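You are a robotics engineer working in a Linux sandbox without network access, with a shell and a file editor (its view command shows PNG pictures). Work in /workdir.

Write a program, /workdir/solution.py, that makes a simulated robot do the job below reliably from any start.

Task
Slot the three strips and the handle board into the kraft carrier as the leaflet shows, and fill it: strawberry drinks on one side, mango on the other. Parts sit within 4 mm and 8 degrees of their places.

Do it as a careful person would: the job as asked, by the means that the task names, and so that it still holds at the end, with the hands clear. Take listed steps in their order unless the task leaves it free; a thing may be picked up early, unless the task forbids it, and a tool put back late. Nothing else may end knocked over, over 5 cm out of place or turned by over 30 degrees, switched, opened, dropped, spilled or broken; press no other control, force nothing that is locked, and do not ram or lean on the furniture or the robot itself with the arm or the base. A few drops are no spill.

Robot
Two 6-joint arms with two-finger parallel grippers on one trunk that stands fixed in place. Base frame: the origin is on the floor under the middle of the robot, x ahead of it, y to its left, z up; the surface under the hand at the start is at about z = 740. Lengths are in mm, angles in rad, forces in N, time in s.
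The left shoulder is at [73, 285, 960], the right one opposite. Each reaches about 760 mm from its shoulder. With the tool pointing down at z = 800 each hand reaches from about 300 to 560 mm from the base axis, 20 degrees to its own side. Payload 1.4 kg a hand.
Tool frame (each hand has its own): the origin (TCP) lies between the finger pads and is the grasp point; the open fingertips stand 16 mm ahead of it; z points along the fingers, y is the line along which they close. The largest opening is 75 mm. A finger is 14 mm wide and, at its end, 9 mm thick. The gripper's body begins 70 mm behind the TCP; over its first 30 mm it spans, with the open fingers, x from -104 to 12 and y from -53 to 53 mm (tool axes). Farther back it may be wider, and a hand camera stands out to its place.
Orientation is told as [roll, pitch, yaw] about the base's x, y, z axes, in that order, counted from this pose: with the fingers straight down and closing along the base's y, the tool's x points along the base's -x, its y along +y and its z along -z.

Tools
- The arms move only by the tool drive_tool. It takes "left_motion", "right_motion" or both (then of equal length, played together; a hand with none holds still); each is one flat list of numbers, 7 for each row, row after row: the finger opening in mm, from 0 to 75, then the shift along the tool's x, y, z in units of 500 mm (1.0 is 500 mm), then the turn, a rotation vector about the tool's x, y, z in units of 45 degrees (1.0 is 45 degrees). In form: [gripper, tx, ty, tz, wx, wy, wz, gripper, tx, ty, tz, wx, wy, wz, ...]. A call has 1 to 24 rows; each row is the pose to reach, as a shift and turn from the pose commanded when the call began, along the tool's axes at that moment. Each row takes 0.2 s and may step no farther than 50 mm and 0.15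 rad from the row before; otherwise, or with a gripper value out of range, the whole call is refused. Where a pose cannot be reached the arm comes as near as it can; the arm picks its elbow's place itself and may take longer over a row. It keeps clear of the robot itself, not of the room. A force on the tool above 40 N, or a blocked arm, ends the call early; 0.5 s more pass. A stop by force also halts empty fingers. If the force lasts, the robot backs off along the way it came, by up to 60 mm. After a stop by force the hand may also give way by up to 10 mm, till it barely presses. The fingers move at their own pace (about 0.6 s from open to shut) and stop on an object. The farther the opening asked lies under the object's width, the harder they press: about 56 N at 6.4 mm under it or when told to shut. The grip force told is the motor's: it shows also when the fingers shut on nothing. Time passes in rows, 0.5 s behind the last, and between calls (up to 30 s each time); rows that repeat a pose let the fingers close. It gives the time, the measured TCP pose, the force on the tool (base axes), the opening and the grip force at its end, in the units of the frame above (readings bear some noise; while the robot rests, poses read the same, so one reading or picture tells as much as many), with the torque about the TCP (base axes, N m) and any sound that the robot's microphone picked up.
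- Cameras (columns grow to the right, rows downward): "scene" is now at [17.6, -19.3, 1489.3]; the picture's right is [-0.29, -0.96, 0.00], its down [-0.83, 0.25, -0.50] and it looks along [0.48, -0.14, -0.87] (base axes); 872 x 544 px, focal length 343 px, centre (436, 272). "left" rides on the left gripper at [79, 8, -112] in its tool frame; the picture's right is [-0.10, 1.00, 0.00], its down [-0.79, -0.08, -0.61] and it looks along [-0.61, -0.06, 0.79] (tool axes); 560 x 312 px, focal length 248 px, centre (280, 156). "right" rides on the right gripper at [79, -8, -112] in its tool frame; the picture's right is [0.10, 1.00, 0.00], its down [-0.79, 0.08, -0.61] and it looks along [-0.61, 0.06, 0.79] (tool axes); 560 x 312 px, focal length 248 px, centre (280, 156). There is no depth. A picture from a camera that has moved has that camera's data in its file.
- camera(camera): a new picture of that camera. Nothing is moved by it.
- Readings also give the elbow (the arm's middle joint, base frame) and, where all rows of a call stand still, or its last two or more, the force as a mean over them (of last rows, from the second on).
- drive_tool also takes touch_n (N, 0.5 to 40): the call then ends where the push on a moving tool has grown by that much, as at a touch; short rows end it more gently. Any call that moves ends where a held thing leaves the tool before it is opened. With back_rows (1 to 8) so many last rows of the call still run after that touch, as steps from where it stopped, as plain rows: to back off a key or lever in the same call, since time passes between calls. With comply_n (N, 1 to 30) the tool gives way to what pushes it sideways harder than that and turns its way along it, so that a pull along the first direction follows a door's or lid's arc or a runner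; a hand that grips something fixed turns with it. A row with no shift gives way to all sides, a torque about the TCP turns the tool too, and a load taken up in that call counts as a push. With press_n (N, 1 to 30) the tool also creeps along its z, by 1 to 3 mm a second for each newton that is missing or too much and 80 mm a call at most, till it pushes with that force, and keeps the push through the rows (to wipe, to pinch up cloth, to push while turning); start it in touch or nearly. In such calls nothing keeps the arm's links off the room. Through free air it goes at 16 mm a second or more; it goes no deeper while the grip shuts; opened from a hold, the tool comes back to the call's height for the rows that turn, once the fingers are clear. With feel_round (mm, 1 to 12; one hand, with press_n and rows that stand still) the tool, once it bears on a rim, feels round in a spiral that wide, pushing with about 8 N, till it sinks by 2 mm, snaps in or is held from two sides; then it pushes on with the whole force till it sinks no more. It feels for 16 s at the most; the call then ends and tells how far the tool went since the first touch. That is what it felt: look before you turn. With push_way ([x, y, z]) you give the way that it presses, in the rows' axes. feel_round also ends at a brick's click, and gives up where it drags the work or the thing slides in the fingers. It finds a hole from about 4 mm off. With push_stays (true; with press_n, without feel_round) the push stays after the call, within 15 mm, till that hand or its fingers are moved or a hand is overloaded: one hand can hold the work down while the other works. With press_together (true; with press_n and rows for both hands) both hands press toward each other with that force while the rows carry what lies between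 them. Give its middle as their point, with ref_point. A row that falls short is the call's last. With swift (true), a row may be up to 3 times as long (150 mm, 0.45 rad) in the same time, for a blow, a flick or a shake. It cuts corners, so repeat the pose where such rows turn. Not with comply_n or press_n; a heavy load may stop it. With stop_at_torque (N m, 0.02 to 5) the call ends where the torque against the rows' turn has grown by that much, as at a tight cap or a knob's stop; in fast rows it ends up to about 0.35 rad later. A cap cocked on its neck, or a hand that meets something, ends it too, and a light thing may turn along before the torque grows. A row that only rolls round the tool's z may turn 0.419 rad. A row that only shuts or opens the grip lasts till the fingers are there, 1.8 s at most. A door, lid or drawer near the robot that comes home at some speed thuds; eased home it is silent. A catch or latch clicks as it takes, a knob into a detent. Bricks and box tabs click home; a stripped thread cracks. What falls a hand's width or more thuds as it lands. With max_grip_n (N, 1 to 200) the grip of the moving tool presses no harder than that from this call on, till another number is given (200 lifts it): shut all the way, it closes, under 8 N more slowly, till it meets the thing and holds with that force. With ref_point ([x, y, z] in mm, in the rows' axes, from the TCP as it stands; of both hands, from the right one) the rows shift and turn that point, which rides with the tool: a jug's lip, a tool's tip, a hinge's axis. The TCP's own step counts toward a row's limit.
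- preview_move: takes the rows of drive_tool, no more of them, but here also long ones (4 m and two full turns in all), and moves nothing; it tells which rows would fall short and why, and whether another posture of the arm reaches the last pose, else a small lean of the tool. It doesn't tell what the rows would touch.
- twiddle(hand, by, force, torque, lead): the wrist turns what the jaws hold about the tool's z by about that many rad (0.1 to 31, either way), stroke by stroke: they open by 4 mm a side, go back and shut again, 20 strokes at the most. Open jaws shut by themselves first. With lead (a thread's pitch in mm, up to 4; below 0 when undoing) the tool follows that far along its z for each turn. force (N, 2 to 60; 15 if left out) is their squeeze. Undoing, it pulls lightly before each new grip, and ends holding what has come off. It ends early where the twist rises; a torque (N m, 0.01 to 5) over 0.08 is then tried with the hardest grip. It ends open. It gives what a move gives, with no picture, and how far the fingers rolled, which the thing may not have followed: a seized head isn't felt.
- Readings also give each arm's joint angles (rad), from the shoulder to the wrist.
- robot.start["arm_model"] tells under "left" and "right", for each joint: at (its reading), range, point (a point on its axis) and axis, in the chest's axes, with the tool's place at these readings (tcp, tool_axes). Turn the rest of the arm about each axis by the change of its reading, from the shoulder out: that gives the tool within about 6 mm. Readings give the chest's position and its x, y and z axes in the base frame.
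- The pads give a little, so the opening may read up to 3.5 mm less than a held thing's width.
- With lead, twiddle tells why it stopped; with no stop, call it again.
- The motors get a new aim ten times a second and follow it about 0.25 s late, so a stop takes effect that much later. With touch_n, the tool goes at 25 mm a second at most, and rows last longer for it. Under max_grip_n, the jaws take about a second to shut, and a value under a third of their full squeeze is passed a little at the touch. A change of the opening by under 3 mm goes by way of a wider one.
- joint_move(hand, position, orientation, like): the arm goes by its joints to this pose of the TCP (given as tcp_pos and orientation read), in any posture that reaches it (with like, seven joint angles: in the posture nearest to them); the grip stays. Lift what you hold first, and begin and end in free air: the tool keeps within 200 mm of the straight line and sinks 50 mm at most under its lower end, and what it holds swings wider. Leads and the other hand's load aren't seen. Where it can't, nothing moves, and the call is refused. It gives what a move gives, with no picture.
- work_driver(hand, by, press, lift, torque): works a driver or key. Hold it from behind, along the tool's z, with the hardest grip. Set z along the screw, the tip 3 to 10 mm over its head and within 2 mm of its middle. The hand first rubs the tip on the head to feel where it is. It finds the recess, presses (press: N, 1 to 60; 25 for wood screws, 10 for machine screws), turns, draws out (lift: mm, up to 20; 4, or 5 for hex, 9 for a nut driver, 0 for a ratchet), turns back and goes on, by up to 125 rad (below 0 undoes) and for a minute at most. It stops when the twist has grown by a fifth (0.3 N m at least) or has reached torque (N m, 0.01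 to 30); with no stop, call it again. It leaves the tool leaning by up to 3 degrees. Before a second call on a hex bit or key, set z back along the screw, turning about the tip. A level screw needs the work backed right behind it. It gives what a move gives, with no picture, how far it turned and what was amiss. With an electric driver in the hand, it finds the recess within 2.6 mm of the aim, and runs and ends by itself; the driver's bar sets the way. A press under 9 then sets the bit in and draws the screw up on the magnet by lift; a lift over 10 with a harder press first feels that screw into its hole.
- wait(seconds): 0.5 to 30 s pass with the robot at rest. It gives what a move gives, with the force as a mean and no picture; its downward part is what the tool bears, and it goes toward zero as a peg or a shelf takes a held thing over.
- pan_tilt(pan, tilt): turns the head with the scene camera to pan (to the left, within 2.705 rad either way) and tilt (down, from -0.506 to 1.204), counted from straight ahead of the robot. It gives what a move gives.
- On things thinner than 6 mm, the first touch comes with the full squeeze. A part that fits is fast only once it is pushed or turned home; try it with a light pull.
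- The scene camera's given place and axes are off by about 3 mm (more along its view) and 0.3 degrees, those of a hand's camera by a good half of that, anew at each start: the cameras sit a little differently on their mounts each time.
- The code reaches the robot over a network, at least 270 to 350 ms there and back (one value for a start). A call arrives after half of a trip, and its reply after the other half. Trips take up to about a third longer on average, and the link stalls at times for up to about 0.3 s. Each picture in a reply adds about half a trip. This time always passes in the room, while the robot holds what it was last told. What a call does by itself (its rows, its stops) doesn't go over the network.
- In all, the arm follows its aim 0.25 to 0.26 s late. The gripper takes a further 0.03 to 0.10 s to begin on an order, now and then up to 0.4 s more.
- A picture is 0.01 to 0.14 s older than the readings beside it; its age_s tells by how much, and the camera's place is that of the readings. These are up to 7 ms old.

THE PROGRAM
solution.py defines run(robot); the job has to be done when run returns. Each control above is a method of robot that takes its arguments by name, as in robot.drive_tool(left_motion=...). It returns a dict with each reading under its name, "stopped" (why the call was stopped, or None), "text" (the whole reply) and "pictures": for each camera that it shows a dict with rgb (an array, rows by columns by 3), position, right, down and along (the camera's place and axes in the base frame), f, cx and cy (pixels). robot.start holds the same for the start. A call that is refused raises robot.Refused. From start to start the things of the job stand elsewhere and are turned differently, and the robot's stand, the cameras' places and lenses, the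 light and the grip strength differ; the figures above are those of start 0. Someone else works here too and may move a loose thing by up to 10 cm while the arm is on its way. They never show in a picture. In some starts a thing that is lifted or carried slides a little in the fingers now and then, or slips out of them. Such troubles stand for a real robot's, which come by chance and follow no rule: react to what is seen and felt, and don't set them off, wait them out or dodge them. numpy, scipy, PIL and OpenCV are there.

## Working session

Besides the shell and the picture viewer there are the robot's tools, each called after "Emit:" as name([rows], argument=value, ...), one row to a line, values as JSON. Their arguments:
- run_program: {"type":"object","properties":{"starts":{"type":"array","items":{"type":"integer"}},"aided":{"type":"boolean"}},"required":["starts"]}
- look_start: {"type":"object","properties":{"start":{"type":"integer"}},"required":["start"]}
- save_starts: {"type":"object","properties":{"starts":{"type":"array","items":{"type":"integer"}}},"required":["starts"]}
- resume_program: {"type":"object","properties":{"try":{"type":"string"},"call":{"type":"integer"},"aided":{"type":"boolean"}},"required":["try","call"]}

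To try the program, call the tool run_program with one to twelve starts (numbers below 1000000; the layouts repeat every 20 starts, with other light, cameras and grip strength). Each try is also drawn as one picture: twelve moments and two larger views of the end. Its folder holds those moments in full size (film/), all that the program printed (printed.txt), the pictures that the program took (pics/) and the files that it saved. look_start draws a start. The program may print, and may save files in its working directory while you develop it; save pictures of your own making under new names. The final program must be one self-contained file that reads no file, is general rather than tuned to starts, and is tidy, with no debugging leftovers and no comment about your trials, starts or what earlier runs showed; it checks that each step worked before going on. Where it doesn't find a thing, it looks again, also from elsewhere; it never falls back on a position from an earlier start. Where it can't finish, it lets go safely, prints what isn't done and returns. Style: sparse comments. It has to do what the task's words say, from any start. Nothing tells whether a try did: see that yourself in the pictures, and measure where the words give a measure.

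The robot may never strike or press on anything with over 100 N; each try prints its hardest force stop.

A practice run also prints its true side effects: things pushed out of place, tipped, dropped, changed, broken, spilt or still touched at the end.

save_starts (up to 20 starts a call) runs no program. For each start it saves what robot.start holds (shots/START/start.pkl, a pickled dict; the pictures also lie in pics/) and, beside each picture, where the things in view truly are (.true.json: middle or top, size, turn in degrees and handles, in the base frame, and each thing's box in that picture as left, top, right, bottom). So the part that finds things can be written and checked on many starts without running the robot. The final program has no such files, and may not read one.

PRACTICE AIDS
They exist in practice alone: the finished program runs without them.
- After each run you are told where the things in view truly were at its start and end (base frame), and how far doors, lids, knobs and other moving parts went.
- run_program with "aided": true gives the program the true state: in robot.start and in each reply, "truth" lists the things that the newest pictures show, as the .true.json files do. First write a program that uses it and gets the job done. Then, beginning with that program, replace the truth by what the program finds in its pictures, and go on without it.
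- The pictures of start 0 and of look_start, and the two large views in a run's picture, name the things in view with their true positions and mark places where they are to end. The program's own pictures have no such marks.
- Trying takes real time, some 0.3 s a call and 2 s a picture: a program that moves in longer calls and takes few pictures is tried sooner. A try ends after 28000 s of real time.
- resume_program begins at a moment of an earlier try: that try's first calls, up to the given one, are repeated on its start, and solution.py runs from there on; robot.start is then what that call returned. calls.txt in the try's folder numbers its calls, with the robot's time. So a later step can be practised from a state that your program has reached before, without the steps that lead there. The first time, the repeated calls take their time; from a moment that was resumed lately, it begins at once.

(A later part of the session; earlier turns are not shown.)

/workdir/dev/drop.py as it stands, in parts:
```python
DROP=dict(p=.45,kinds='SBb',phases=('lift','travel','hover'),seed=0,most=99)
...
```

```bash
cd /workdir && cat src/find.py src/scout.py | head -620
```

```text
def grid(low, high, spacing):
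    return np.stack(np.meshgrid(*(np.arange(a, b + 1, spacing) for a, b in zip(low, high))), -1).reshape(-1, 2)


def lookup(view, image, P, unseen=0):
    """The image's values where the points show; unseen where the robot or the picture's border hides them."""
    U = view.pixels(P)
    I = np.clip(np.rint(U), 0, view.size - 1).astype(int)
    return np.where(view.open_at(U), image[I[..., 1], I[..., 0]], unseen)


def on_table(spots, height=0.0):
    return np.c_[spots, np.full(len(spots), TABLE + height)]


def loose_root(shift=4.0, angle=3.0):
    return np.diag(sigmas(shift, shift, 2, .4, .4, angle))


def edge_values(view, maps, C, H):
    """For marks with middles C and half spans H in the camera's frame: the maps' values there, and their sizes."""
    U = C[..., :2] / np.maximum(C[..., 2:], 1)
    t = H[..., :2] - U * H[..., 2:]
    kind = np.rint(np.arctan2(t[..., 0], -t[..., 1]) / np.pi * 12).astype(int) % 12
    I = np.clip(np.rint(U * view.f + view.c), 0, view.size - 1).astype(int)
    return maps[kind, I[..., 1], I[..., 0]] * ((I > 0) & (I < view.size - 1)).all(-1), np.hypot(t[..., 0], t[..., 1])


def outline(shape, eye):
    """Marks on those edges of the shape that are seen from the eye."""
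    edges = shape.edges(eye)
    mid, half = pieces(edges, np.linalg.norm(edges[:, 1] - edges[:, 0], axis=1) / shape.radius * 5)
    seen = ~shape.hides(eye, mid)
    return mid[seen], half[seen]


def sweep(view, shape, spots, yaws, others=(), tries=6):
    """Tries a shape standing at every spot and heading; returns the best fits, the best first."""
    if not len(spots):
        return []
    maps, back, scores = view.slopes * view.free, inverse(view.T), []
    for yaw in yaws:
        T = flat(*spots.mean(0), yaw)
        mid, half = (P @ (back @ T)[:3, :3].T for P in outline(shape, apply(inverse(T), view.T[:3, 3])))
        C = (apply(back, on_table(spots))[:, None] + mid).astype(np.float32)
        scores.append(edge_values(view, maps, C, half)[0].mean(1))
    scores, fits = np.array(scores), []
    for _ in range(tries):
        k, i = np.unravel_index(scores.argmax(), scores.shape)
        alike, near = np.abs(wrap(yaws - yaws[k], np.pi)) < .15, np.linalg.norm(spots - spots[i], axis=1)
        scores[np.ix_(alike, near < shape.radius / 8)] = -1
        T = flat(*spots[i], yaws[k])
        fits.append(refine(view, shape, T, T, loose_root(), others, (4, 3, 2)))
    return sorted(fits, key=lambda fit: -fit.score)


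def table_top(view):
    """The mask of the table top, with what stands on it."""
    green = cv2.morphologyEx((view.tints['table'] > .5).astype(np.uint8), cv2.MORPH_OPEN, np.ones((5, 5)))
    return cv2.fillConvexPoly(green, cv2.convexHull(cv2.findNonZero(green)), 1) if green.any() else green


def open_spots(view, low, high, spacing, others):
    """Spots on the table top that no leaflet hides and no other thing stands on."""
    spots = grid(low, high, spacing)
    spots = spots[lookup(view, table_top(view), on_table(spots)) > 0]
    spots = spots[~hidden(view.T[:3, 3], on_table(spots, 30), [other for other in others if other[0] is LEAFLET])]
    for shape, T in others:
        if len(shape.slabs):
            spots = spots[gap(shape, T, on_table(spots, 10)) > 10]
    return spots


def find_brown(view, shape, low, high, yaw, others=(), filled=False):
    """The carrier, the rack or the stand, with what stands in it; yaw is a guess, good to a quarter turn."""
    spots, tinted = open_spots(view, low, high, 4.0, others), 1 - view.tints['table'] if filled else view.tints['brown']
    width = np.abs(shape.lines[..., :2]).max((0, 1)).min() * .6
    around = np.c_[grid((-width, -width), (width, width), width), np.full(9, 18)]
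    spots = spots[lookup(view, tinted, on_table(spots)[:, None] + around).mean(1) > .7]
    fits = sweep(view, shape, spots, yaw + np.radians(np.arange(-90, 90, 3.0)), others)
    return fits[0] if fits else Fit(np.eye(4))


def find_leaflets(view):
    """The job's leaflet, and the next one to its right."""
    yaws, found = np.radians(np.arange(-96, -83, 1.0)), []
    spots = grid((400, -300), (720, 300), 4.0)
    green, along = view.tints['table'], np.linspace(-200, 200, 15)[:, None] * Y
    for _ in range(2):
        foot = on_table(spots)[:, None] + along
        fits = sweep(view, LEAFLET, spots[lookup(view, green, foot + (22, 0, 25)).mean(1) < .05], yaws, tries=6)
        if not fits or fits[0].share < .4:
            break
        found.append(fits[0])
        spots = fits[0].T[:2, 3] + grid((-40, -620), (40, -470), 4.0)
    return found


CAP_TOP = np.array([(0, 0, 84), (7, 0, 84), (-7, 0, 84), (0, 7, 84), (0, -7, 84)], float)


def capped(view, flavour, T, others=()):
    """How much of the cap of a bottle at T has its colour, or is hidden by the others."""
    P = apply(T, CAP_TOP)
    return np.maximum(lookup(view, view.tints[flavour], P), hidden(view.T[:3, 3], P, others)).mean()


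def find_bottles(view, others):
    """Standing bottles, as (flavour, fit), the surest first."""
    spots, colours, found = open_spots(view, NEAR, FAR, 2.5, others), view.tints, []
    if not len(spots):
        return []
    base = on_table(spots)
    toward = unit((view.T[:3, 3] - base) * (1, 1, 0))
    for flavour in FLAVOURS:
        cap = lookup(view, colours[flavour], base[:, None] + CAP_TOP).mean(1)
        shoulder = lookup(view, colours[flavour], base + 17.5 * toward + Z * 63)
        label = lookup(view, cv2.blur(colours[flavour], (3, 3)), base + 19 * toward + Z * 46)
        score = cap - .3 * shoulder + .2 * label - (cap < .6)
        for _ in range(24):
            i = score.argmax()
            if score[i] < .5:
                break
            score[np.linalg.norm(spots - spots[i], axis=1) < 12] = -1
            T = flat(*spots[i], 0)
            fit = refine(view, BOTTLE, T, T, loose_root(3, .01), others, (3, 2))
            if capped(view, flavour, fit.T) > .6:
                found.append((flavour, fit))
    single = []
    for flavour, fit in sorted(found, key=lambda f: -f[1].score):
        if all(np.linalg.norm(fit.T[:2, 3] - other.T[:2, 3]) > 33 for _, other in single):
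            single.append((flavour, fit))
    return single


def silhouettes(view, things):
    """The mask of the pixels that the things cover."""
    mask = np.zeros_like(view.free)
    for shape, T in things:
        if shape is not TRUNK and apply(inverse(view.T) @ T, shape.skin)[:, 2].min() > 15:
            cv2.fillConvexPoly(mask, cv2.convexHull(np.rint(view.pixels(apply(T, shape.skin))).astype(np.int32)), 1)
    return mask


class Clutter:
    """Where the table ends and where it holds something other than the known things, by a picture from the head."""
    LOW, HIGH, PITCH = np.array([170, -700]), np.array([720, 450]), 5

    def __init__(self, view, things):
        spots, top = on_table(grid(self.LOW, self.HIGH, self.PITCH)), table_top(view)
        as_map = lambda values: values.reshape((self.HIGH - self.LOW)[::-1] // self.PITCH + 1).astype(np.uint8)
        foreign = top * (view.tints['table'] < .15) * (1 - silhouettes(view, things))
        foreign = as_map(lookup(view, foreign, spots, 1) * ~hidden(view.T[:3, 3], spots, things[:1]))
        free = 1 - cv2.morphologyEx(foreign, cv2.MORPH_OPEN, np.ones((3, 3)))
        firm = np.maximum.accumulate(as_map(lookup(view, top, spots)), 1)
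        self.to_clutter, self.to_edge = (cv2.distanceTransform(m, cv2.DIST_L2, 5) * self.PITCH for m in (free, firm))

    def cells(self, P):
        return tuple(np.rint((np.clip(P[:, :2], self.LOW, self.HIGH) - self.LOW) / self.PITCH).astype(int).T[::-1])

    def gap(self, P):
        return np.hypot(self.to_clutter[self.cells(P)], np.maximum(P[:, 2] - CLUTTER, 0))

    def inland(self, P):
        """How far the points are from an edge that a thing could fall over."""
        return self.to_edge[self.cells(P)]


def depths(view, things):
    """For each pixel, how far away the nearest of the things is, and whether that is a card."""
    far, card = np.full(view.free.shape, 1e4, np.float32), np.zeros_like(view.free)
    for shape, T in things:
        rows, columns = np.nonzero(silhouettes(view, [(shape, T)]))
        eye, rays = apply(inverse(T), view.T[:3, 3]), view.rays(np.c_[columns, rows]) @ T[:3, :3] + 1e-9
        for box in shape.slabs:
            half = box[3:6] + box[6] * np.array([.8, .8, 0])
            ends = (box[:3] - eye + np.array([[-half], [half]])) / rays
            enter = ends.min(0).max(1)
            hit = enter < np.minimum(ends.max(0).min(1), far[rows, columns])
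            far[rows[hit], columns[hit]], card[rows[hit], columns[hit]] = enter[hit], shape in (STRIP, BOARD)
    return far, card


class Traces:
    """The edges and colours in a picture that could come from a missing part rather than from the other things."""

    def __init__(self, view, shape, tint, others):
        self.view = view = view.halved() if view.T[2, 3] < TABLE + 450 else view
        self.shape, self.others, self.marks = shape, others, outline(shape, shape.middle + Y * 400)
        known = np.zeros(view.free.shape, np.float32)
        for k, (other, T) in enumerate(others):
            mid, half = view.marks(other, T, others[:k] + others[k + 1:])
            ends = view.pixels(apply(T, np.stack([mid - 1.25 * half, mid + 1.25 * half], 1)))
            cv2.polylines(known, list(np.rint(ends).astype(np.int32)), False, 1, 2)
        self.edges = view.slopes * view.free * (1 - .7 * known)
        self.tinted = view.tints[tint] * view.free

    def in_reach(self, P):
        leaflets = [other for other in self.others if other[0] is LEAFLET]
        return ((P[:, :2] > NEAR) & (P[:, :2] < FAR)).all(1) & ~hidden(self.view.T[:3, 3], P, leaflets)

    def scattered(self, count, random, propped):
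        """Random middles and turns, flat on the table or propped; each middle is on the ray of a tinted pixel."""
        view, shape, U = self.view, self.shape, np.argwhere(self.tinted > .25)[:, ::-1]
        weights = self.in_reach(view.on_level(U, TABLE + 20)) * self.tinted[U[:, 1], U[:, 0]].astype(float) ** 2
        if not weights.any():
            return None
        U = random.choice(U, count, p=weights / weights.sum()) + random.normal(0, 1.2, (count, 2))
        sometimes = lambda share, low, high: random.uniform(low, high, count) * (random.random(count) < share) * propped
        on_edge = random.integers(4, size=count) * np.pi / 2 + sometimes(.4, -.8, .8)
        R = Rotation.from_euler('ZXZ', np.c_[random.uniform(0, 2 * np.pi, count), sometimes(.85, -1.6, 1.6), on_edge])
        R = R.as_matrix() @ turn(X * np.pi / 2)
        return view.on_level(U, TABLE + shape.depth(R) + R[:, 2] @ shape.middle + sometimes(.6, 0, 60)), R

    def contour(self, middles, R):
        """How much of the part's outline the picture shows, for each of these poses."""
        view, (mid, half) = self.view, self.marks
        turned = (R.transpose(0, 2, 1) @ view.T[:3, :3]).astype(np.float32)
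        C = apply(inverse(view.T), middles).astype(np.float32)[:, None]
        C = C + (mid - self.shape.middle).astype(np.float32) @ turned
        values, sizes = edge_values(view, self.edges, C, half.astype(np.float32) @ turned)
        return (values * sizes).sum(1)


class BottleTraces(Traces):
    def __init__(self, view, shape, tint, others):
        super().__init__(view, shape, tint, others)
        self.tinted *= 1 - .5 * silhouettes(self.view, [other for other in others if other[0] is BOTTLE])
        self.pale = (1 - self.view.tints[tint]) * (1 - self.view.tints['table'])

    def facing(self, middles, R):
        """The turns with y toward the camera, and how squarely each shows its side."""
        x = np.cross(unit(self.view.T[:3, 3] - middles), R[:, :, 2])
        return np.stack([unit(x), np.cross(R[:, :, 2], unit(x)), R[:, :, 2]], 2), np.linalg.norm(x, axis=1)

    def colour(self, middles, R):
        R = self.facing(middles, R)[0].transpose(0, 2, 1)
        mean = lambda image, P: lookup(self.view, image, middles[:, None] + (np.array(P) - BOTTLE.middle) @ R).mean(1)
        tinted = mean(self.tinted, [(0, 19, 25), (0, 19, 50), (-13, 13, 38), (13, 13, 38), (0, 11, 82)])
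        return tinted * (.3 + mean(self.pale, [(-9, 16, 9), (9, 16, 9), (-7, 15, 64), (7, 15, 64)]))

    def likeness(self, middles, R):
        turned, side = self.facing(middles, R)
        return self.contour(middles, turned) * side * (.2 + self.colour(middles, R))


class CardTraces(Traces):
    def __init__(self, view, shape, tint, others):
        super().__init__(view, shape, tint, others)
        view, self.face = self.view, shape.face - shape.middle
        self.far, cards = depths(view, others)
        ground = view.on_level(grid((0, 0), view.size - 1, 1), TABLE + 20)
        plain = self.in_reach(ground).reshape(cards.shape) * table_top(view) * (1 - cv2.dilate(cards, np.ones((3, 3))))
        self.evidence = cv2.GaussianBlur(self.tinted * (1.1 + .9 * plain) - view.free, (0, 0), .6).astype(np.float32)
        self.tinted = cv2.blur(self.tinted * plain, (5, 5))

    def colour(self, middles, R):
        """The card's colour under the visible part of its face, summed over the solid angle that this takes up."""
        P = middles[:, None] + self.face @ R.transpose(0, 2, 1)
        away, U = P - self.view.T[:3, 3], np.rint(self.view.pixels(P))
        distance, I = np.linalg.norm(away, axis=2), np.clip(U, 0, self.view.size - 1).astype(int)
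        seen = (I == U).all(2) & (distance < self.far[I[..., 1], I[..., 0]] + 3)
        size = (np.abs(away @ R[:, :, 1:2])[..., 0] / distance + .05) * ((self.view.T[2, 3] - TABLE) / distance) ** 2
        return (self.evidence[I[..., 1], I[..., 0]] * seen * size).mean(1)

    def likeness(self, middles, R):
        return self.colour(middles, R) + .25 * self.contour(middles, R) / self.shape.radius


def unrest(shape, others, middles, R):
    """By how many mm each pose cuts into the table or a thing, or is off the table with nothing to lean on."""
    balls = shape.balls[::1 if shape is BOTTLE else 2]
    P = (middles[:, None] + (balls[:, :3] - shape.middle) @ R.transpose(0, 2, 1)).reshape(-1, 3)
    room = np.full(len(P), 30.0)
    for other, T in others:
        near = np.abs(apply(inverse(T), P) - other.box[0]) < other.box[1] + 30
        near = near[:, 0] & near[:, 1] & near[:, 2]
        room[near] = np.minimum(room[near], gap(other, T, P[near]))
    room = room.reshape(len(middles), -1)
    inside, room = 1.5 * np.maximum((room == 0).sum(1) - 4, 0), room.min(1) - balls[0, 3]
    height = middles[:, 2] - R[:, 2] @ shape.middle - shape.depth(R) - TABLE
    slant = 30 * (np.abs(R[:, 2, 2]) if shape is BOTTLE else np.hypot(R[:, 0, 1], R[:, 1, 1]))
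    loose = np.minimum(np.abs(height) + slant, room)
    return np.maximum(-height - 2, 0) + np.maximum(-room - 5, 0) + inside + np.maximum(loose - 4, 0)


def likely_poses(traces, random):
    """Poses of the missing part over the table top that suit the pictures, each from another hill of the score."""
< truncated lines 291-326 >
...hape is BOTTLE else CardTraces)(view, shape, tint, others) for view in views]

    def judged(T):
        total = 0
        for view in views:
            fit = refine(view, shape, T, T, root, others, (3, 2))
            T, total = fit.T, total + fit.score * (fit.count > 0)
        middle, R = apply(T, [shape.middle]), T[None, :3, :3]
        if shape is BOTTLE:
            spot = apply(T, CAP_TOP) if T[2, 2] > .9 else middle
            tinted = max(lookup(view, image, spot).mean() for view, image in zip(views, tints)) >= .6
        else:
            colour = sum(each.colour(middle, R)[0] for each in traces)
            tinted, total = colour > .08 * (len(views) > 1), total + 60 * colour
        strain = unrest(shape, others, middle, R)[0]
        if not tinted or strain > (9 if len(views) > 1 else 20):
            return -1e3, Fit(T)
        return total - strain - .12 * (T[2, 3] - shape.depth(R)[0] - TABLE), fit

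    poses = [*guesses, *likely_poses(traces[:1] + traces[1:][-2:], random)]
    results = sorted(map(judged, poses), key=lambda result: -result[0])[:3]
    reverse = pose(shape.middle, turn(Y * np.pi)) @ pose(-shape.middle)
    results += [judged(T) for _, fit in results for T in (fit.T, fit.T @ reverse)]
    return max(results, key=lambda result: result[0], default=(0, Fit(np.eye(4))))[1]


ON_TABLE, UPRIGHT = spread_of(8, 8, .2, .1, .1, 4), spread_of(8, 8, .2, .1, .1, .01)
NUDGED, SHOVED = spread_of(1, 1, 0, 0, 0, .6), spread_of(8, 8, 0, 0, 0, 4)
JOLTS = {CARRIER: SHOVED, STRIP: SHOVED, BOARD: SHOVED, BOTTLE: spread_of(8, 8, 0, 0, 0, 0)}
Region = namedtuple('Region', 'shape T')


def fallen(body):
    return body.T[2, 2] < np.cos(np.radians(12))


def anyhow(body, mm, degrees):
    """The covariance of a pose that is equally unsure every way."""
    spin = 0 if body.shape is BOTTLE else degrees
    return spread_of(mm, mm, mm, degrees, degrees, spin, about=pose(body.shape.middle))


class Scout(Station):
    """Knows the things of the job and their places, and finds them again when they have moved or fallen."""

    def __init__(self, robot):
        super().__init__(robot)
        self.holders = self.carrier, self.rack, self.stand = self.thing(CARRIER), self.thing(RACK), self.thing(STAND)
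        self.leaflets = [self.thing(LEAFLET) for _ in range(2)]
        self.strips, self.board = [self.thing(STRIP) for _ in range(3)], self.thing(BOARD)
        self.bottles = {flavour: [self.thing(BOTTLE) for _ in range(4)] for flavour in FLAVOURS}
        self.cards = [*self.strips, self.board]
        self.colours = {card: 'card' for card in self.cards}
        self.colours.update({bottle: flavour for flavour in FLAVOURS for bottle in self.bottles[flavour]})
        self.parts = list(self.colours)
        self.slots = {STRIP: (self.rack, [pose((0, y, FLOOR)) for y in RACK_Y]), BOARD: (self.stand, [pose(Z * FLOOR)])}
        for card, T in zip(self.cards, self.slots[STRIP][1] + self.slots[BOARD][1]):
            card.put(T, spread_of(1.5, .3, .2, 2, .2, .3), self.slots[card.shape][0])
        self.calibrated, self.near_side = [], None

    def seats(self, part):
        """Where the part may go, in the carrier's frame."""
        if part is self.board:
            return [pose(Z * FLOOR, turn(Z * a)) for a in (0, np.pi)]
        if part.shape is STRIP:
            return [pose((x, 0, FLOOR), turn(Z * a)) for x in SLOTS_X for a in (np.pi / 2, -np.pi / 2)]
        if self.near_side is None:
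            self.near_side = -1 if self.carrier.T[0, 1] > 0 else 1
        side = self.near_side * (1 if self.colours[part] == FLAVOURS[0] else -1)
        return [pose((x, side * CELLS_Y, FLOOR)) for x in CELLS_X]

    def vacant(self, places, holder, part):
        taken = [other.local for other in self.whole(holder)[1] if other.shape is part.shape and other is not part]
        return [T for T in places if all(np.linalg.norm((there - T)[:3, 3]) > 15 for there in taken)]

    def open_seats(self, part):
        seats = self.vacant(self.seats(part), self.carrier, part)
        if part.shape is not BOTTLE:
            return seats[:2]
        lying = [other for other in self.whole(self.carrier)[1][1:] if other is not part and not self.seated(other)]
        axis = vector(0, 0, np.arange(40, 120, 10))
        return [T for T in seats if all(gap(BOTTLE, other.local, apply(T, axis)).min() > 21
                                        for other in lying if other.shape is BOTTLE)]

    def seated(self, part):
        if not part.known or part.parent is not self.carrier:
            return False
        if part.shape is STRIP and self.seated(self.board):
            return True
        level = np.cos(np.radians(7))
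        return any(np.linalg.norm(T[:3, 3]) < 3.5 and T[2, 2] > level and (part.shape is BOTTLE or T[0, 0] > level)
                   for T in (inverse(seat) @ part.local for seat in self.seats(part)))

    def set_down(self, body, T):
        body.put(flat(*T[:2, 3], yaw_of(T)), UPRIGHT if body.shape is BOTTLE else ON_TABLE)

    def survey(self):
        """Checks on everything in a picture from the head, and looks in it for what is missing."""
        for arm in self.arms:
            self.park(arm)
        busy = self.busy()
        if busy:
            self.stand_by(busy, self.carrier)
        view = self.look()
        in_view = lambda body: not busy or view.open_at(view.pixels(apply(body.T, body.shape.skin))).mean() > .9
        if not self.leaflets[0].known:
            for leaflet, fit in zip(self.leaflets, find_leaflets(view)):
                self.set_down(leaflet, fit.T)
        for holder in self.holders:
            if holder is self.carrier or in_view(holder):
                self.find_holder(view, holder)
        for part in filter(in_view, self.parts):
            if part.parent in self.holders and not part.parent.known:
                continue
            if part.known and part.parent in (self.rack, self.stand):
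                upper = apply(part.T, part.shape.face[part.shape.face[:, 2] > 20])
                part.known = bool(lookup(view, view.tints['card'], upper, 1).mean() > .45)
                part.loosen(spread_of(1, .2, .1, 3, .1, .2) * bool(self.calibrated))
            loose = part.parent in (None, self.carrier) and not self.seated(part)
            if part.known and part.shape is BOTTLE and not fallen(part) and part.parent not in self.arms:
                seen = capped(view, self.colours[part], part.T, [] if loose else self.standing([part]))
                part.known = bool(seen > (.6 if loose else .45))
            if part.known and loose:
                part.known = bool(self.measure(view, part, .55))
        self.find_drinks(view)
        return view

    def turn_head(self):
        self.robot.pan_tilt(pan=self.random.uniform(-.45, .25), tilt=self.random.uniform(1.0, 1.15))
        self.head.loosen(spread_of(.5, .5, .5, .1, .1, .1))

    def find_holder(self, view, body):
        shape, parts = self.whole(body)
        others = [other for other in self.standing(parts) if other[0] is not BOTTLE]
        filled, there = any(part.shape is BOTTLE for part in parts), body.T[:2, 3]
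        if not body.known:
            fit = find_brown(view, shape, NEAR, FAR, -np.pi / 2, others, filled)
            if fit.count < 40:
                return
            self.set_down(body, fit.T)
        else:
            fit = find_brown(view, shape, there - 130, there + 130, yaw_of(body.T), others, filled)
            if fit.score > refine(view, shape, body.T, body.T, loose_root(), others, (3, 2)).score + 3:
                self.set_down(body, fit.T)
            else:
                body.loosen(NUDGED * 4)
        body.known = bool(self.measure(view, body, .5 if body is self.carrier else .4, shape=shape, but=parts))

    def find_drinks(self, view):
        """Looks for the missing drinks among what stands on the table."""
        found = find_bottles(view, self.standing())
        for flavour, bottles in self.bottles.items():
            fits = [fit for kind, fit in found if kind == flavour and fit.share > .65 and fit.score > 14.5]
            for bottle, fit in zip([b for b in bottles if not b.known], fits):
                self.set_down(bottle, fit.T)
                self.measure(view, bottle)

    def find_holders(self):
        """Has the hands look for a carrier, rack or stand that the head did not find."""
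        for holder in self.holders:
            needed = holder is self.carrier or any(card.parent is holder for card in self.cards)
            for arm in self.arms:
                region = Region(CARRIER, flat(380, 100 * arm.side, 0))
                if needed and not holder.known and self.face(arm, region, (300, 420)):
                    self.find_holder(self.look(arm), holder)
            if needed and not holder.known:
                raise Trouble('the carrier, the rack or the stand is not to be seen')

    def usual_places(self, part):
        """The vacant slots and cells that a part may have dropped into."""
        if part.shape is BOTTLE:
            cells = [pose((x, y, FLOOR)) for x in CELLS_X for y in (-CELLS_Y, CELLS_Y)]
            return [self.carrier.T @ T for T in self.vacant(cells, self.carrier, part)]
        holder, slots = self.slots[part.shape]
        return [body.T @ T for body, places in ((holder, slots), (self.carrier, self.seats(part)[::2]))
                for T in self.vacant(places, body, part)]

    def find_part(self, part, overview):
        """Looks for a part that has fallen or is hidden: from the head, then closely from several places."""
        last = np.clip(part.T[:2, 3], (270, -380), (480, 220))
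        regions = [flat(*last, np.pi / 2), self.carrier.T]
        regions += [flat(*last + self.random.uniform(-90, 90, 2), 1) for _ in range(2)]
        views, guesses, aim = [overview], self.usual_places(part), np.zeros(3)
        for _ in range(8):
            fit = find_fallen(views, part.shape, self.colours[part], self.standing(), guesses, self.random)
            part.put(fit.T, anyhow(part, 2, 2.5))
            middle = apply(fit.T, part.shape.middle)
            aimed, plain = np.linalg.norm(middle - aim) < 30, fit.share > .75 and fit.count > 50
            need = max(.56, (.76 - .05 * len(views)) * (part.shape is BOTTLE))
            if len(views) > 1 and (aimed or plain) and fit.count > 25 and self.measure(views[-1], part, need):
                if (np.abs(apply(inverse(self.carrier.T), middle)[:2]) < (89, 46)).all():
                    part.hand_to(self.carrier)
                return
            if fit.share > .45 and not aimed:
                target, aim, guesses = part, middle, guesses + [fit.T]
            else:
                part.known, target = False, Region(CARRIER, regions.pop(0)) if regions else None
            if target is None:
                return
            arms = sorted(self.arms, key=lambda arm: self.random.normal(-arm.side * target.T[1, 3], 100))
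            arm = next((arm for arm in arms if self.face(arm, target, (190, 310))), None)
            part.known = False
            if arm:
                views.append(self.arrive(arm))
                self.take_in(views[-1])
                if part.shape is BOTTLE:
                    self.find_drinks(views[-1])
            if part.known:
                return

    def calibrate(self, arm):
        """Finds the hand's camera on its mount from the fingers, and the joints' errors from the things."""
        for _ in range(3):
            if self.face(arm, self.carrier, (270, 380), 29):
                view = self.look(arm, masked=False)
                if arm.grip > 60:
                    self.measure(view, arm.fingers, shape=finger_shape(arm.width))
                self.mask(view)
                if self.locate(view):
                    self.take_in(view)
                    self.calibrated.append(arm)
                    return
        raise Trouble(f'the {arm.hand} camera does not find the things')

    def face(self, arm, body, distances=(170, 280), margin=25.0):
        """Brings the hand's camera to a new place with a good view of the body; returns whether there is one."""
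        self.park(self.other(arm))
        points = apply(body.T, body.shape.lines[::len(body.shape.lines) // 12, 0])
        return self.take_view(arm, points, lambda view: self.sharpness(view, body), distances, margin, stay=False)

    def arrive(self, arm):
        """A first picture after a long way."""
        view = self.look(arm)
        self.locate(view)
        return view

    def see_whole(self, view, body, need, jolt=None):
        """Measures the cards that stand in a thing, as each may lean, and then all of it together."""
        cards = [part for part in self.whole(body)[1][1:] if part.shape is not BOTTLE]
        unseen = [card for card in cards if self.measure(view, card, .62) is False]
        shape, parts = self.whole(body)
        found = self.measure(view, body, need, jolt, shape, parts)
        for card in unseen if found else ():
            fit = self.fit(view, card, card.shape, [card], spread_of(1, 1, 1, 2, .5, .5) * self.seated(self.board))
            if fit.count >= 30 and fit.share < .26 and (card is self.board or not self.seated(self.board)):
                card.known = False
                raise Trouble('a card has left its slot')
        return found

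    def see(self, view, body):
        """Makes sure of a thing's place; returns whether it is in the picture's field at all."""
        shape, parts = self.whole(body)
        if len(view.marks(shape, body.T, self.standing(parts))[0]) < 35:
            return False
        jolt = anyhow(body, 4, 4) if fallen(body) else JOLTS.get(body.shape)
        if self.see_whole(view, body, .5 if body.shape is BOTTLE else .47, jolt) is False:
            body.loosen(SHOVED)
            body.known = body in self.holders
            raise Trouble('a thing is not where it was')
        return True

    def take_in(self, view, but=()):
        """Measures whatever else the picture shows well."""
        for thing in self.things:
            if thing.known and thing.parent is None and thing.shape is not LEAFLET and thing not in but:
                U = view.pixels(apply(thing.T, thing.shape.middle))
                if view.open_at(U) and np.linalg.norm(thing.T[:3, 3] - view.T[:3, 3]) < 400:
                    self.see_whole(view, thing, .65)

    def see_load(self, view, part):
        """Makes sure of how a part sits in the fingers."""
        before, slide = part.local, spread_of(3, .2, 3, .5, 6, .5, about=inverse(part.local) @ pose(Z * 8))
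        if all(self.measure(view, part, .42, jolt) is False for jolt in (slide, 6 * slide + anyhow(part, 1, 2))):
            raise Trouble('the part in the fingers is not as it should be')
        if np.linalg.norm(unstep(inverse(before) @ part.local)[3:]) > .12:
            raise Trouble('a part has turned in the fingers')
```

```bash
cd /workdir && cp dev/cfg.py dev/cfg_dump.py && cat > dev/cfg.py <<'EOF'
DROP.update(p=.3,kinds='SBb',most=3,seed=5); MOST=7
EOF
dev/mk
```

```text
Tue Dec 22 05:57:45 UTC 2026
```

Emit:
run_program(starts=[280,283,286,289,291,294,297,298], aided=true)

```text
start 280: the program ran to its end; ended at 953 s after 445 calls; force stops 0; side effects: none; picture: runs/060_start280/film.png
truly, at the start (base frame, mm): kraft drinks carrier middle [392.0, -45.0, 765.0], turned -90.0 degrees; cross strip middle [370.0, 135.0, 771.0], turned -90.0 degrees; cross strip middle [415.0, 135.0, 771.0], turned -90.0 degrees; cross strip middle [460.0, 135.0, 771.0], turned -90.0 degrees; handle board middle [537.0, 80.0, 798.0], turned -90.0 degrees; strawberry drink middle [362.0, -185.0, 782.0], turned -90.0 degrees; strawberry drink middle [416.0, -306.0, 782.0], turned -98.0 degrees; strawberry drink middle [498.0, -318.0, 782.0], turned -32.0 degrees; strawberry drink middle [524.0, -184.0, 782.0], turned 15.0 degrees; mango drink middle [380.0, -246.0, 782.0], turned 85.0 degrees; mango drink middle [511.0, -61.0, 782.0], turned -149.0 degrees; mango drink middle [483.0, -249.0, 782.0], turned -146.0 degrees; mango drink middle [433.0, -183.0, 782.0], turned -93.0 degrees; double-sided tape roll middle [395.0, -425.0, 752.0], turned -90.0 degrees; narrow hub middle [515.0, -450.0, 793.0], turned -90.0 degrees; leaflet middle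 [665.0, -59.0, 873.0], turned -90.0 degrees
truly, at the end (base frame, mm): kraft drinks carrier middle [389.0, -42.0, 765.0], turned -90.0 degrees; cross strip middle [390.0, 1.0, 771.0], turned 0.0 degrees; cross strip middle [389.0, -42.0, 771.0], turned 0.0 degrees; cross strip middle [389.0, -86.0, 771.0], turned 0.0 degrees; handle board middle [389.0, -42.0, 798.0], turned -90.0 degrees; strawberry drink middle [366.0, -65.0, 786.0], turned -53.0 degrees; strawberry drink middle [369.0, -19.0, 786.0], turned -85.0 degrees; strawberry drink middle [367.0, 21.0, 786.0], turned 120.0 degrees; strawberry drink middle [365.0, -108.0, 786.0], turned 59.0 degrees; mango drink middle [411.0, -65.0, 786.0], turned 78.0 degrees; mango drink middle [410.0, 21.0, 786.0], turned -139.0 degrees; mango drink middle [409.0, -21.0, 786.0], turned -151.0 degrees; mango drink middle [410.0, -108.0, 786.0], turned -127.0 degrees; double-sided tape roll middle [395.0, -425.0, 752.0], turned -90.0 degrees; tape dispenser middle [424.0, -590.0, 785.0], turned -90.0 degrees; narrow hub middle [515.0, -450.0, 793.0], turned -90.0 degrees
truly, parts that move: light switch rocker turns from -7 (shut) to 7 (open) degrees: 7 at the start, 7 to 7 on the way, 7 at the end
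inject lift call 21
Looking again: a part slipped out of the fingers
Looking again: a thing is not where it was
inject travel call 199
Looking again: a part slipped out of the fingers
inject lift call 271
Looking again: a part slipped out of the fingers
The carrier is built and filled.
seated 12 cpu 235

start 283: the program ran to its end; ended at 989 s after 482 calls; force stops 0; side effects: none; picture: runs/060_start283/film.png
truly, at the start (base frame, mm): kraft drinks carrier middle [306.0, 44.0, 765.0], turned -88.0 degrees; cross strip middle [270.0, 235.0, 771.0], turned -90.0 degrees; cross strip middle [315.0, 235.0, 771.0], turned -90.0 degrees; cross strip middle [360.0, 235.0, 771.0], turned -90.0 degrees; handle board middle [437.0, 180.0, 798.0], turned -90.0 degrees; strawberry drink middle [402.0, 72.0, 782.0], turned 2.0 degrees; strawberry drink middle [369.0, -100.0, 782.0], turned -46.0 degrees; strawberry drink middle [328.0, -213.0, 782.0], turned 42.0 degrees; strawberry drink middle [220.0, -23.0, 782.0], turned 179.0 degrees; mango drink middle [420.0, 0.0, 782.0], turned -53.0 degrees; mango drink middle [255.0, -160.0, 782.0], turned 30.0 degrees; mango drink middle [416.0, -178.0, 782.0], turned 94.0 degrees; mango drink middle [485.0, -199.0, 782.0], turned -148.0 degrees; double-sided tape roll middle [295.0, -325.0, 752.0], turned -90.0 degrees; narrow hub middle [415.0, -350.0, 793.0], turned -90.0 degrees; leaflet middle [568.0, 93.0, 873.0], turned -91.0 degrees
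truly, at the end (base frame, mm): kraft drinks carrier middle [304.0, 45.0, 765.0], turned -89.0 degrees; cross strip middle [302.0, 88.0, 771.0], turned -179.0 degrees; cross strip middle [303.0, 44.0, 771.0], turned -178.0 degrees; cross strip middle [305.0, 2.0, 771.0], turned 1.0 degrees; handle board middle [304.0, 45.0, 798.0], turned -89.0 degrees; strawberry drink middle [281.0, 109.0, 786.0], turned 14.0 degrees; strawberry drink middle [283.0, -22.0, 786.0], turned 2.0 degrees; strawberry drink middle [283.0, 21.0, 786.0], turned -172.0 degrees; strawberry drink middle [280.0, 65.0, 786.0], turned -50.0 degrees; mango drink middle [327.0, 67.0, 786.0], turned -6.0 degrees; mango drink middle [327.0, -18.0, 786.0], turned 51.0 degrees; mango drink middle [326.0, 111.0, 786.0], turned 124.0 degrees; mango drink middle [328.0, 23.0, 786.0], turned -162.0 degrees; tape dispenser middle [324.0, -490.0, 785.0], turned -90.0 degrees; double-sided tape roll middle [295.0, -325.0, 752.0], turned -90.0 degrees; narrow hub middle [415.0, -350.0, 793.0], turned -90.0 degrees
inject lift call 18
Looking again: a part slipped out of the fingers
inject lift call 97
Looking again: a part slipped out of the fingers
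inject travel call 218
Looking again: a part slipped out of the fingers
Looking again: a part slipped out of the fingers
call 262 stopped: stopped in row 1 (left hand): the held thing left the tool; the commanded pose is now the measured one
call 415 stopped: stopped in row 12 (left hand): the held thing left the tool; the commanded pose is now the measured one
Looking again: a part slipped out of the fingers
The carrier is built and filled.
seated 12 cpu 249

start 286: the program ran to its end; ended at 1053 s after 430 calls; force stops 0; side effects: none; picture: runs/060_start286/film.png
truly, at the start (base frame, mm): kraft drinks carrier middle [305.0, 50.0, 765.0], turned -90.0 degrees; cross strip middle [270.0, 235.0, 771.0], turned -90.0 degrees; cross strip middle [315.0, 235.0, 771.0], turned -90.0 degrees; cross strip middle [360.0, 235.0, 771.0], turned -90.0 degrees; handle board middle [437.0, 180.0, 798.0], turned -90.0 degrees; strawberry drink middle [406.0, -134.0, 782.0], turned -87.0 degrees; strawberry drink middle [249.0, -84.0, 782.0], turned -17.0 degrees; strawberry drink middle [263.0, -147.0, 782.0], turned 98.0 degrees; strawberry drink middle [396.0, -72.0, 782.0], turned -12.0 degrees; mango drink middle [410.0, 17.0, 782.0], turned -114.0 degrees; mango drink middle [220.0, -3.0, 782.0], turned 98.0 degrees; mango drink middle [333.0, -156.0, 782.0], turned -108.0 degrees; mango drink middle [494.0, -212.0, 782.0], turned -173.0 degrees; double-sided tape roll middle [295.0, -325.0, 752.0], turned -90.0 degrees; narrow hub middle [415.0, -350.0, 793.0], turned -90.0 degrees; leaflet middle [575.0, 50.0, 873.0], turned -90.0 degrees
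truly, at the end (base frame, mm): kraft drinks carrier middle [301.0, 63.0, 765.0], turned -91.0 degrees; cross strip middle [302.0, 107.0, 771.0], turned 179.0 degrees; cross strip middle [301.0, 64.0, 771.0], turned -1.0 degrees; cross strip middle [301.0, 20.0, 771.0], turned -1.0 degrees; handle board middle [301.0, 63.0, 798.0], turned -90.0 degrees; strawberry drink middle [281.0, 127.0, 786.0], turned 14.0 degrees; strawberry drink middle [280.0, 87.0, 786.0], turned 100.0 degrees; strawberry drink middle [280.0, 43.0, 786.0], turned -125.0 degrees; strawberry drink middle [278.0, 0.0, 786.0], turned -4.0 degrees; mango drink middle [322.0, -1.0, 786.0], turned -118.0 degrees; mango drink middle [324.0, 41.0, 786.0], turned 126.0 degrees; mango drink middle [323.0, 86.0, 786.0], turned -139.0 degrees; mango drink middle [323.0, 127.0, 786.0], turned -143.0 degrees; tape dispenser middle [324.0, -490.0, 785.0], turned -90.0 degrees; double-sided tape roll middle [295.0, -325.0, 752.0], turned -90.0 degrees; narrow hub middle [415.0, -350.0, 793.0], turned -90.0 degrees
inject lift call 18
Looking again: a part slipped out of the fingers
Looking again: a thing is not where it was
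inject hover call 110
call 111 stopped: stopped in row 10 (left hand): the held thing left the tool; the commanded pose is now the measured one
Looking again: a part slipped out of the fingers
inject hover call 276
Looking again: a part slipped out of the fingers
The carrier is built and filled.
seated 12 cpu 291

start 289: the program ran to its end; ended at 1036 s after 444 calls; force stops 0; side effects: none; picture: runs/060_start289/film.png
truly, at the start (base frame, mm): kraft drinks carrier middle [374.0, 8.0, 765.0], turned -90.0 degrees; cross strip middle [320.0, 185.0, 771.0], turned -90.0 degrees; cross strip middle [365.0, 185.0, 771.0], turned -90.0 degrees; cross strip middle [410.0, 185.0, 771.0], turned -90.0 degrees; handle board middle [487.0, 130.0, 798.0], turned -90.0 degrees; strawberry drink middle [283.0, -96.0, 782.0], turned 142.0 degrees; strawberry drink middle [444.0, -206.0, 782.0], turned -109.0 degrees; strawberry drink middle [306.0, -225.0, 782.0], turned -21.0 degrees; strawberry drink middle [458.0, -310.0, 782.0], turned -77.0 degrees; mango drink middle [290.0, 22.0, 782.0], turned -103.0 degrees; mango drink middle [414.0, -139.0, 782.0], turned -56.0 degrees; mango drink middle [377.0, -252.0, 782.0], turned -8.0 degrees; mango drink middle [597.0, -237.0, 782.0], turned 59.0 degrees; double-sided tape roll middle [345.0, -375.0, 752.0], turned -90.0 degrees; narrow hub middle [465.0, -400.0, 793.0], turned -90.0 degrees; leaflet middle [618.0, 45.0, 873.0], turned -93.0 degrees
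truly, at the end (base frame, mm): kraft drinks carrier middle [374.0, 9.0, 765.0], turned -91.0 degrees; cross strip middle [374.0, 53.0, 771.0], turned -1.0 degrees; cross strip middle [374.0, 9.0, 771.0], turned -1.0 degrees; cross strip middle [374.0, -34.0, 771.0], turned -1.0 degrees; handle board middle [374.0, 9.0, 798.0], turned -89.0 degrees; strawberry drink middle [353.0, 74.0, 786.0], turned 160.0 degrees; strawberry drink middle [353.0, 31.0, 786.0], turned 73.0 degrees; strawberry drink middle [354.0, -55.0, 786.0], turned 3.0 degrees; strawberry drink middle [353.0, -11.0, 786.0], turned -75.0 degrees; mango drink middle [397.0, -55.0, 786.0], turned 49.0 degrees; mango drink middle [397.0, -13.0, 786.0], turned -98.0 degrees; mango drink middle [397.0, 31.0, 786.0], turned -16.0 degrees; mango drink middle [396.0, 76.0, 786.0], turned 113.0 degrees; double-sided tape roll middle [345.0, -375.0, 752.0], turned -90.0 degrees; tape dispenser middle [374.0, -540.0, 785.0], turned -90.0 degrees; narrow hub middle [465.0, -400.0, 793.0], turned -90.0 degrees
truly, parts that move: light switch rocker turns from -7 (shut) to 7 (open) degrees: 7 at the start, 7 to 7 on the way, 7 at the end
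inject travel call 208
Looking again: a part slipped out of the fingers
inject hover call 286
Looking again: a part slipped out of the fingers
inject travel call 407
Looking again: a part slipped out of the fingers
The carrier is built and filled.
seated 12 cpu 278

start 291: the program ran to its end; ended at 341 s after 148 calls; force stops 0; side effects: none; picture: runs/060_start291/film.png
truly, at the start (base frame, mm): kraft drinks carrier middle [402.0, -19.0, 765.0], turned -89.0 degrees; cross strip middle [370.0, 185.0, 771.0], turned -90.0 degrees; cross strip middle [415.0, 185.0, 771.0], turned -90.0 degrees; cross strip middle [460.0, 185.0, 771.0], turned -90.0 degrees; handle board middle [537.0, 130.0, 798.0], turned -90.0 degrees; strawberry drink middle [495.0, 70.0, 782.0], turned 166.0 degrees; strawberry drink middle [376.0, -197.0, 782.0], turned -56.0 degrees; strawberry drink middle [310.0, -90.0, 782.0], turned 25.0 degrees; strawberry drink middle [442.0, -157.0, 782.0], turned -8.0 degrees; mango drink middle [599.0, -274.0, 782.0], turned 131.0 degrees; mango drink middle [513.0, -123.0, 782.0], turned 28.0 degrees; mango drink middle [450.0, -265.0, 782.0], turned 5.0 degrees; mango drink middle [381.0, -273.0, 782.0], turned 27.0 degrees; double-sided tape roll middle [395.0, -375.0, 752.0], turned -90.0 degrees; narrow hub middle [515.0, -400.0, 793.0], turned -90.0 degrees; tape dispenser middle [424.0, -540.0, 785.0], turned -90.0 degrees
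truly, at the end (base frame, mm): kraft drinks carrier middle [402.0, -20.0, 765.0], turned -88.0 degrees; cross strip middle [400.0, 24.0, 771.0], turned 1.0 degrees; cross strip middle [402.0, -20.0, 771.0], turned 2.0 degrees; cross strip middle [514.0, 5.0, 752.0], turned -133.0 degrees; handle board middle [538.0, 130.0, 798.0], turned -90.0 degrees; strawberry drink middle [495.0, 70.0, 782.0], turned 166.0 degrees; strawberry drink middle [376.0, -197.0, 782.0], turned -56.0 degrees; strawberry drink middle [310.0, -90.0, 782.0], turned 25.0 degrees; strawberry drink middle [442.0, -157.0, 782.0], turned -8.0 degrees; mango drink middle [599.0, -274.0, 782.0], turned 131.0 degrees; mango drink middle [513.0, -123.0, 782.0], turned 28.0 degrees; mango drink middle [450.0, -265.0, 782.0], turned 5.0 degrees; mango drink middle [381.0, -273.0, 782.0], turned 27.0 degrees; double-sided tape roll middle [395.0, -375.0, 752.0], turned -90.0 degrees; tape dispenser middle [424.0, -540.0, 785.0], turned -90.0 degrees; narrow hub middle [515.0, -400.0, 793.0], turned -90.0 degrees
inject travel call 99
Looking again: a part slipped out of the fingers
Looking again: the next part is not to be seen, or out of reach
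Looking again: the next part is not to be seen, or out of reach
Looking again: the next part is not to be seen, or out of reach
Looking again: the next part is not to be seen, or out of reach
Looking again: the next part is not to be seen, or out of reach
Looking again: the next part is not to be seen, or out of reach
seated 2 cpu 90

start 294: the program ran to its end; ended at 281 s after 120 calls; force stops 0; side effects: none; picture: runs/060_start294/film.png
truly, at the start (base frame, mm): kraft drinks carrier middle [309.0, -100.0, 765.0], turned -90.0 degrees; cross strip middle [270.0, 85.0, 771.0], turned -90.0 degrees; cross strip middle [315.0, 85.0, 771.0], turned -90.0 degrees; cross strip middle [360.0, 85.0, 771.0], turned -90.0 degrees; handle board middle [437.0, 30.0, 798.0], turned -90.0 degrees; strawberry drink middle [266.0, -263.0, 782.0], turned -106.0 degrees; strawberry drink middle [419.0, -103.0, 782.0], turned 84.0 degrees; strawberry drink middle [254.0, -382.0, 782.0], turned 43.0 degrees; strawberry drink middle [394.0, -10.0, 782.0], turned 89.0 degrees; mango drink middle [403.0, -205.0, 782.0], turned 37.0 degrees; mango drink middle [333.0, -320.0, 782.0], turned -17.0 degrees; mango drink middle [408.0, -356.0, 782.0], turned 122.0 degrees; mango drink middle [418.0, -280.0, 782.0], turned 11.0 degrees; double-sided tape roll middle [295.0, -475.0, 752.0], turned -90.0 degrees; narrow hub middle [415.0, -500.0, 793.0], turned -90.0 degrees; leaflet middle [576.0, -131.0, 873.0], turned -91.0 degrees
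truly, at the end (base frame, mm): kraft drinks carrier middle [305.0, -96.0, 765.0], turned -90.0 degrees; cross strip middle [305.0, -52.0, 771.0], turned 0.0 degrees; cross strip middle [315.0, 85.0, 771.0], turned -90.0 degrees; cross strip middle [360.0, 85.0, 771.0], turned -90.0 degrees; handle board middle [437.0, 30.0, 798.0], turned -90.0 degrees; strawberry drink middle [266.0, -263.0, 782.0], turned -106.0 degrees; strawberry drink middle [419.0, -103.0, 782.0], turned 84.0 degrees; strawberry drink middle [254.0, -382.0, 782.0], turned 43.0 degrees; strawberry drink middle [394.0, -10.0, 782.0], turned 89.0 degrees; mango drink middle [403.0, -205.0, 782.0], turned 37.0 degrees; mango drink middle [333.0, -320.0, 782.0], turned -17.0 degrees; mango drink middle [408.0, -356.0, 782.0], turned 122.0 degrees; mango drink middle [418.0, -280.0, 782.0], turned 11.0 degrees; double-sided tape roll middle [295.0, -475.0, 752.0], turned -90.0 degrees; leaflet middle [576.0, -131.0, 873.0], turned -91.0 degrees; narrow hub middle [415.0, -500.0, 793.0], turned -90.0 degrees
truly, parts that move: light switch rocker turns from -7 (shut) to 7 (open) degrees: 7 at the start, 7 to 7 on the way, 7 at the end
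inject lift call 57
Looking again: the part in the fingers is not as it should be
Looking again: the part in the fingers is not as it should be
Looking again: the part in the fingers is not as it should be
Looking again: the part in the fingers is not as it should be
Looking again: the part in the fingers is not as it should be
Looking again: the part in the fingers is not as it should be
Looking again: the part in the fingers is not as it should be
seated 1 cpu 76

start 297: the program ran to its end; ended at 1088 s after 481 calls; force stops 0; side effects: none; picture: runs/060_start297/film.png
truly, at the start (base frame, mm): kraft drinks carrier middle [414.0, 14.0, 765.0], turned 174.0 degrees; cross strip middle [320.0, 235.0, 771.0], turned -90.0 degrees; cross strip middle [365.0, 235.0, 771.0], turned -90.0 degrees; cross strip middle [410.0, 235.0, 771.0], turned -90.0 degrees; handle board middle [487.0, 180.0, 798.0], turned -90.0 degrees; strawberry drink middle [371.0, -85.0, 782.0], turned 117.0 degrees; strawberry drink middle [351.0, -160.0, 782.0], turned 167.0 degrees; strawberry drink middle [296.0, -82.0, 782.0], turned -75.0 degrees; strawberry drink middle [485.0, -142.0, 782.0], turned -168.0 degrees; mango drink middle [449.0, -259.0, 782.0], turned -166.0 degrees; mango drink middle [280.0, 7.0, 782.0], turned -8.0 degrees; mango drink middle [331.0, -226.0, 782.0], turned -54.0 degrees; mango drink middle [423.0, -186.0, 782.0], turned 97.0 degrees; double-sided tape roll middle [345.0, -325.0, 752.0], turned -90.0 degrees; narrow hub middle [465.0, -350.0, 793.0], turned -90.0 degrees; leaflet middle [624.0, 39.0, 873.0], turned -91.0 degrees
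truly, at the end (base frame, mm): kraft drinks carrier middle [429.0, 5.0, 765.0], turned 174.0 degrees; cross strip middle [386.0, 9.0, 771.0], turned -96.0 degrees; cross strip middle [430.0, 5.0, 771.0], turned -96.0 degrees; cross strip middle [473.0, 0.0, 771.0], turned -96.0 degrees; handle board middle [430.0, 5.0, 798.0], turned -6.0 degrees; strawberry drink middle [492.0, -22.0, 786.0], turned 118.0 degrees; strawberry drink middle [364.0, -9.0, 786.0], turned 176.0 degrees; strawberry drink middle [406.0, -15.0, 786.0], turned -116.0 degrees; strawberry drink middle [450.0, -19.0, 786.0], turned 12.0 degrees; mango drink middle [369.0, 33.0, 786.0], turned -64.0 degrees; mango drink middle [455.0, 26.0, 786.0], turned 120.0 degrees; mango drink middle [411.0, 27.0, 786.0], turned 14.0 degrees; mango drink middle [498.0, 21.0, 786.0], turned 128.0 degrees; tape dispenser middle [374.0, -490.0, 785.0], turned -90.0 degrees; double-sided tape roll middle [345.0, -325.0, 752.0], turned -90.0 degrees; narrow hub middle [465.0, -350.0, 793.0], turned -90.0 degrees
inject hover call 127
Looking again: a part slipped out of the fingers
inject hover call 174
Looking again: a part slipped out of the fingers
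Looking again: the hand does not get to a part
Looking again: the hand does not get to a part
Looking again: the hand does not get to a part
Looking again: a part has turned in the fingers
The carrier is built and filled.
seated 12 cpu 324

start 298: the program ran to its end; ended at 863 s after 396 calls; force stops 0; side effects: none; picture: runs/060_start298/film.png
truly, at the start (base frame, mm): kraft drinks carrier middle [300.0, -39.0, 765.0], turned -103.0 degrees; cross strip middle [270.0, 135.0, 771.0], turned -90.0 degrees; cross strip middle [315.0, 135.0, 771.0], turned -90.0 degrees; cross strip middle [360.0, 135.0, 771.0], turned -90.0 degrees; handle board middle [437.0, 80.0, 798.0], turned -90.0 degrees; strawberry drink middle [272.0, -176.0, 782.0], turned -86.0 degrees; strawberry drink middle [323.0, -258.0, 782.0], turned -56.0 degrees; strawberry drink middle [416.0, -176.0, 782.0], turned 146.0 degrees; strawberry drink middle [418.0, -105.0, 782.0], turned 157.0 degrees; mango drink middle [332.0, -188.0, 782.0], turned -106.0 degrees; mango drink middle [406.0, -250.0, 782.0], turned 18.0 degrees; mango drink middle [513.0, -299.0, 782.0], turned -127.0 degrees; mango drink middle [396.0, -314.0, 782.0], turned -174.0 degrees; double-sided tape roll middle [295.0, -425.0, 752.0], turned -90.0 degrees; narrow hub middle [415.0, -450.0, 793.0], turned -90.0 degrees; leaflet middle [564.0, -20.0, 873.0], turned -92.0 degrees
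truly, at the end (base frame, mm): kraft drinks carrier middle [301.0, -39.0, 765.0], turned -103.0 degrees; cross strip middle [311.0, 4.0, 771.0], turned -13.0 degrees; cross strip middle [301.0, -39.0, 771.0], turned -13.0 degrees; cross strip middle [292.0, -81.0, 771.0], turned 167.0 degrees; handle board middle [301.0, -38.0, 798.0], turned -103.0 degrees; strawberry drink middle [285.0, -12.0, 786.0], turned 42.0 degrees; strawberry drink middle [266.0, -97.0, 786.0], turned -39.0 degrees; strawberry drink middle [296.0, 29.0, 786.0], turned -117.0 degrees; strawberry drink middle [277.0, -54.0, 786.0], turned -81.0 degrees; mango drink middle [337.0, 20.0, 786.0], turned -97.0 degrees; mango drink middle [308.0, -108.0, 786.0], turned -24.0 degrees; mango drink middle [326.0, -23.0, 786.0], turned -81.0 degrees; mango drink middle [318.0, -65.0, 786.0], turned -180.0 degrees; double-sided tape roll middle [295.0, -425.0, 752.0], turned -90.0 degrees; narrow hub middle [415.0, -450.0, 793.0], turned -90.0 degrees; tape dispenser middle [324.0, -590.0, 785.0], turned -90.0 degrees
inject lift call 59
Looking again: a part slipped out of the fingers
inject lift call 104
Looking again: a part slipped out of the fingers
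inject travel call 186
Looking again: a part slipped out of the fingers
The carrier is built and filled.
seated 12 cpu 218
```

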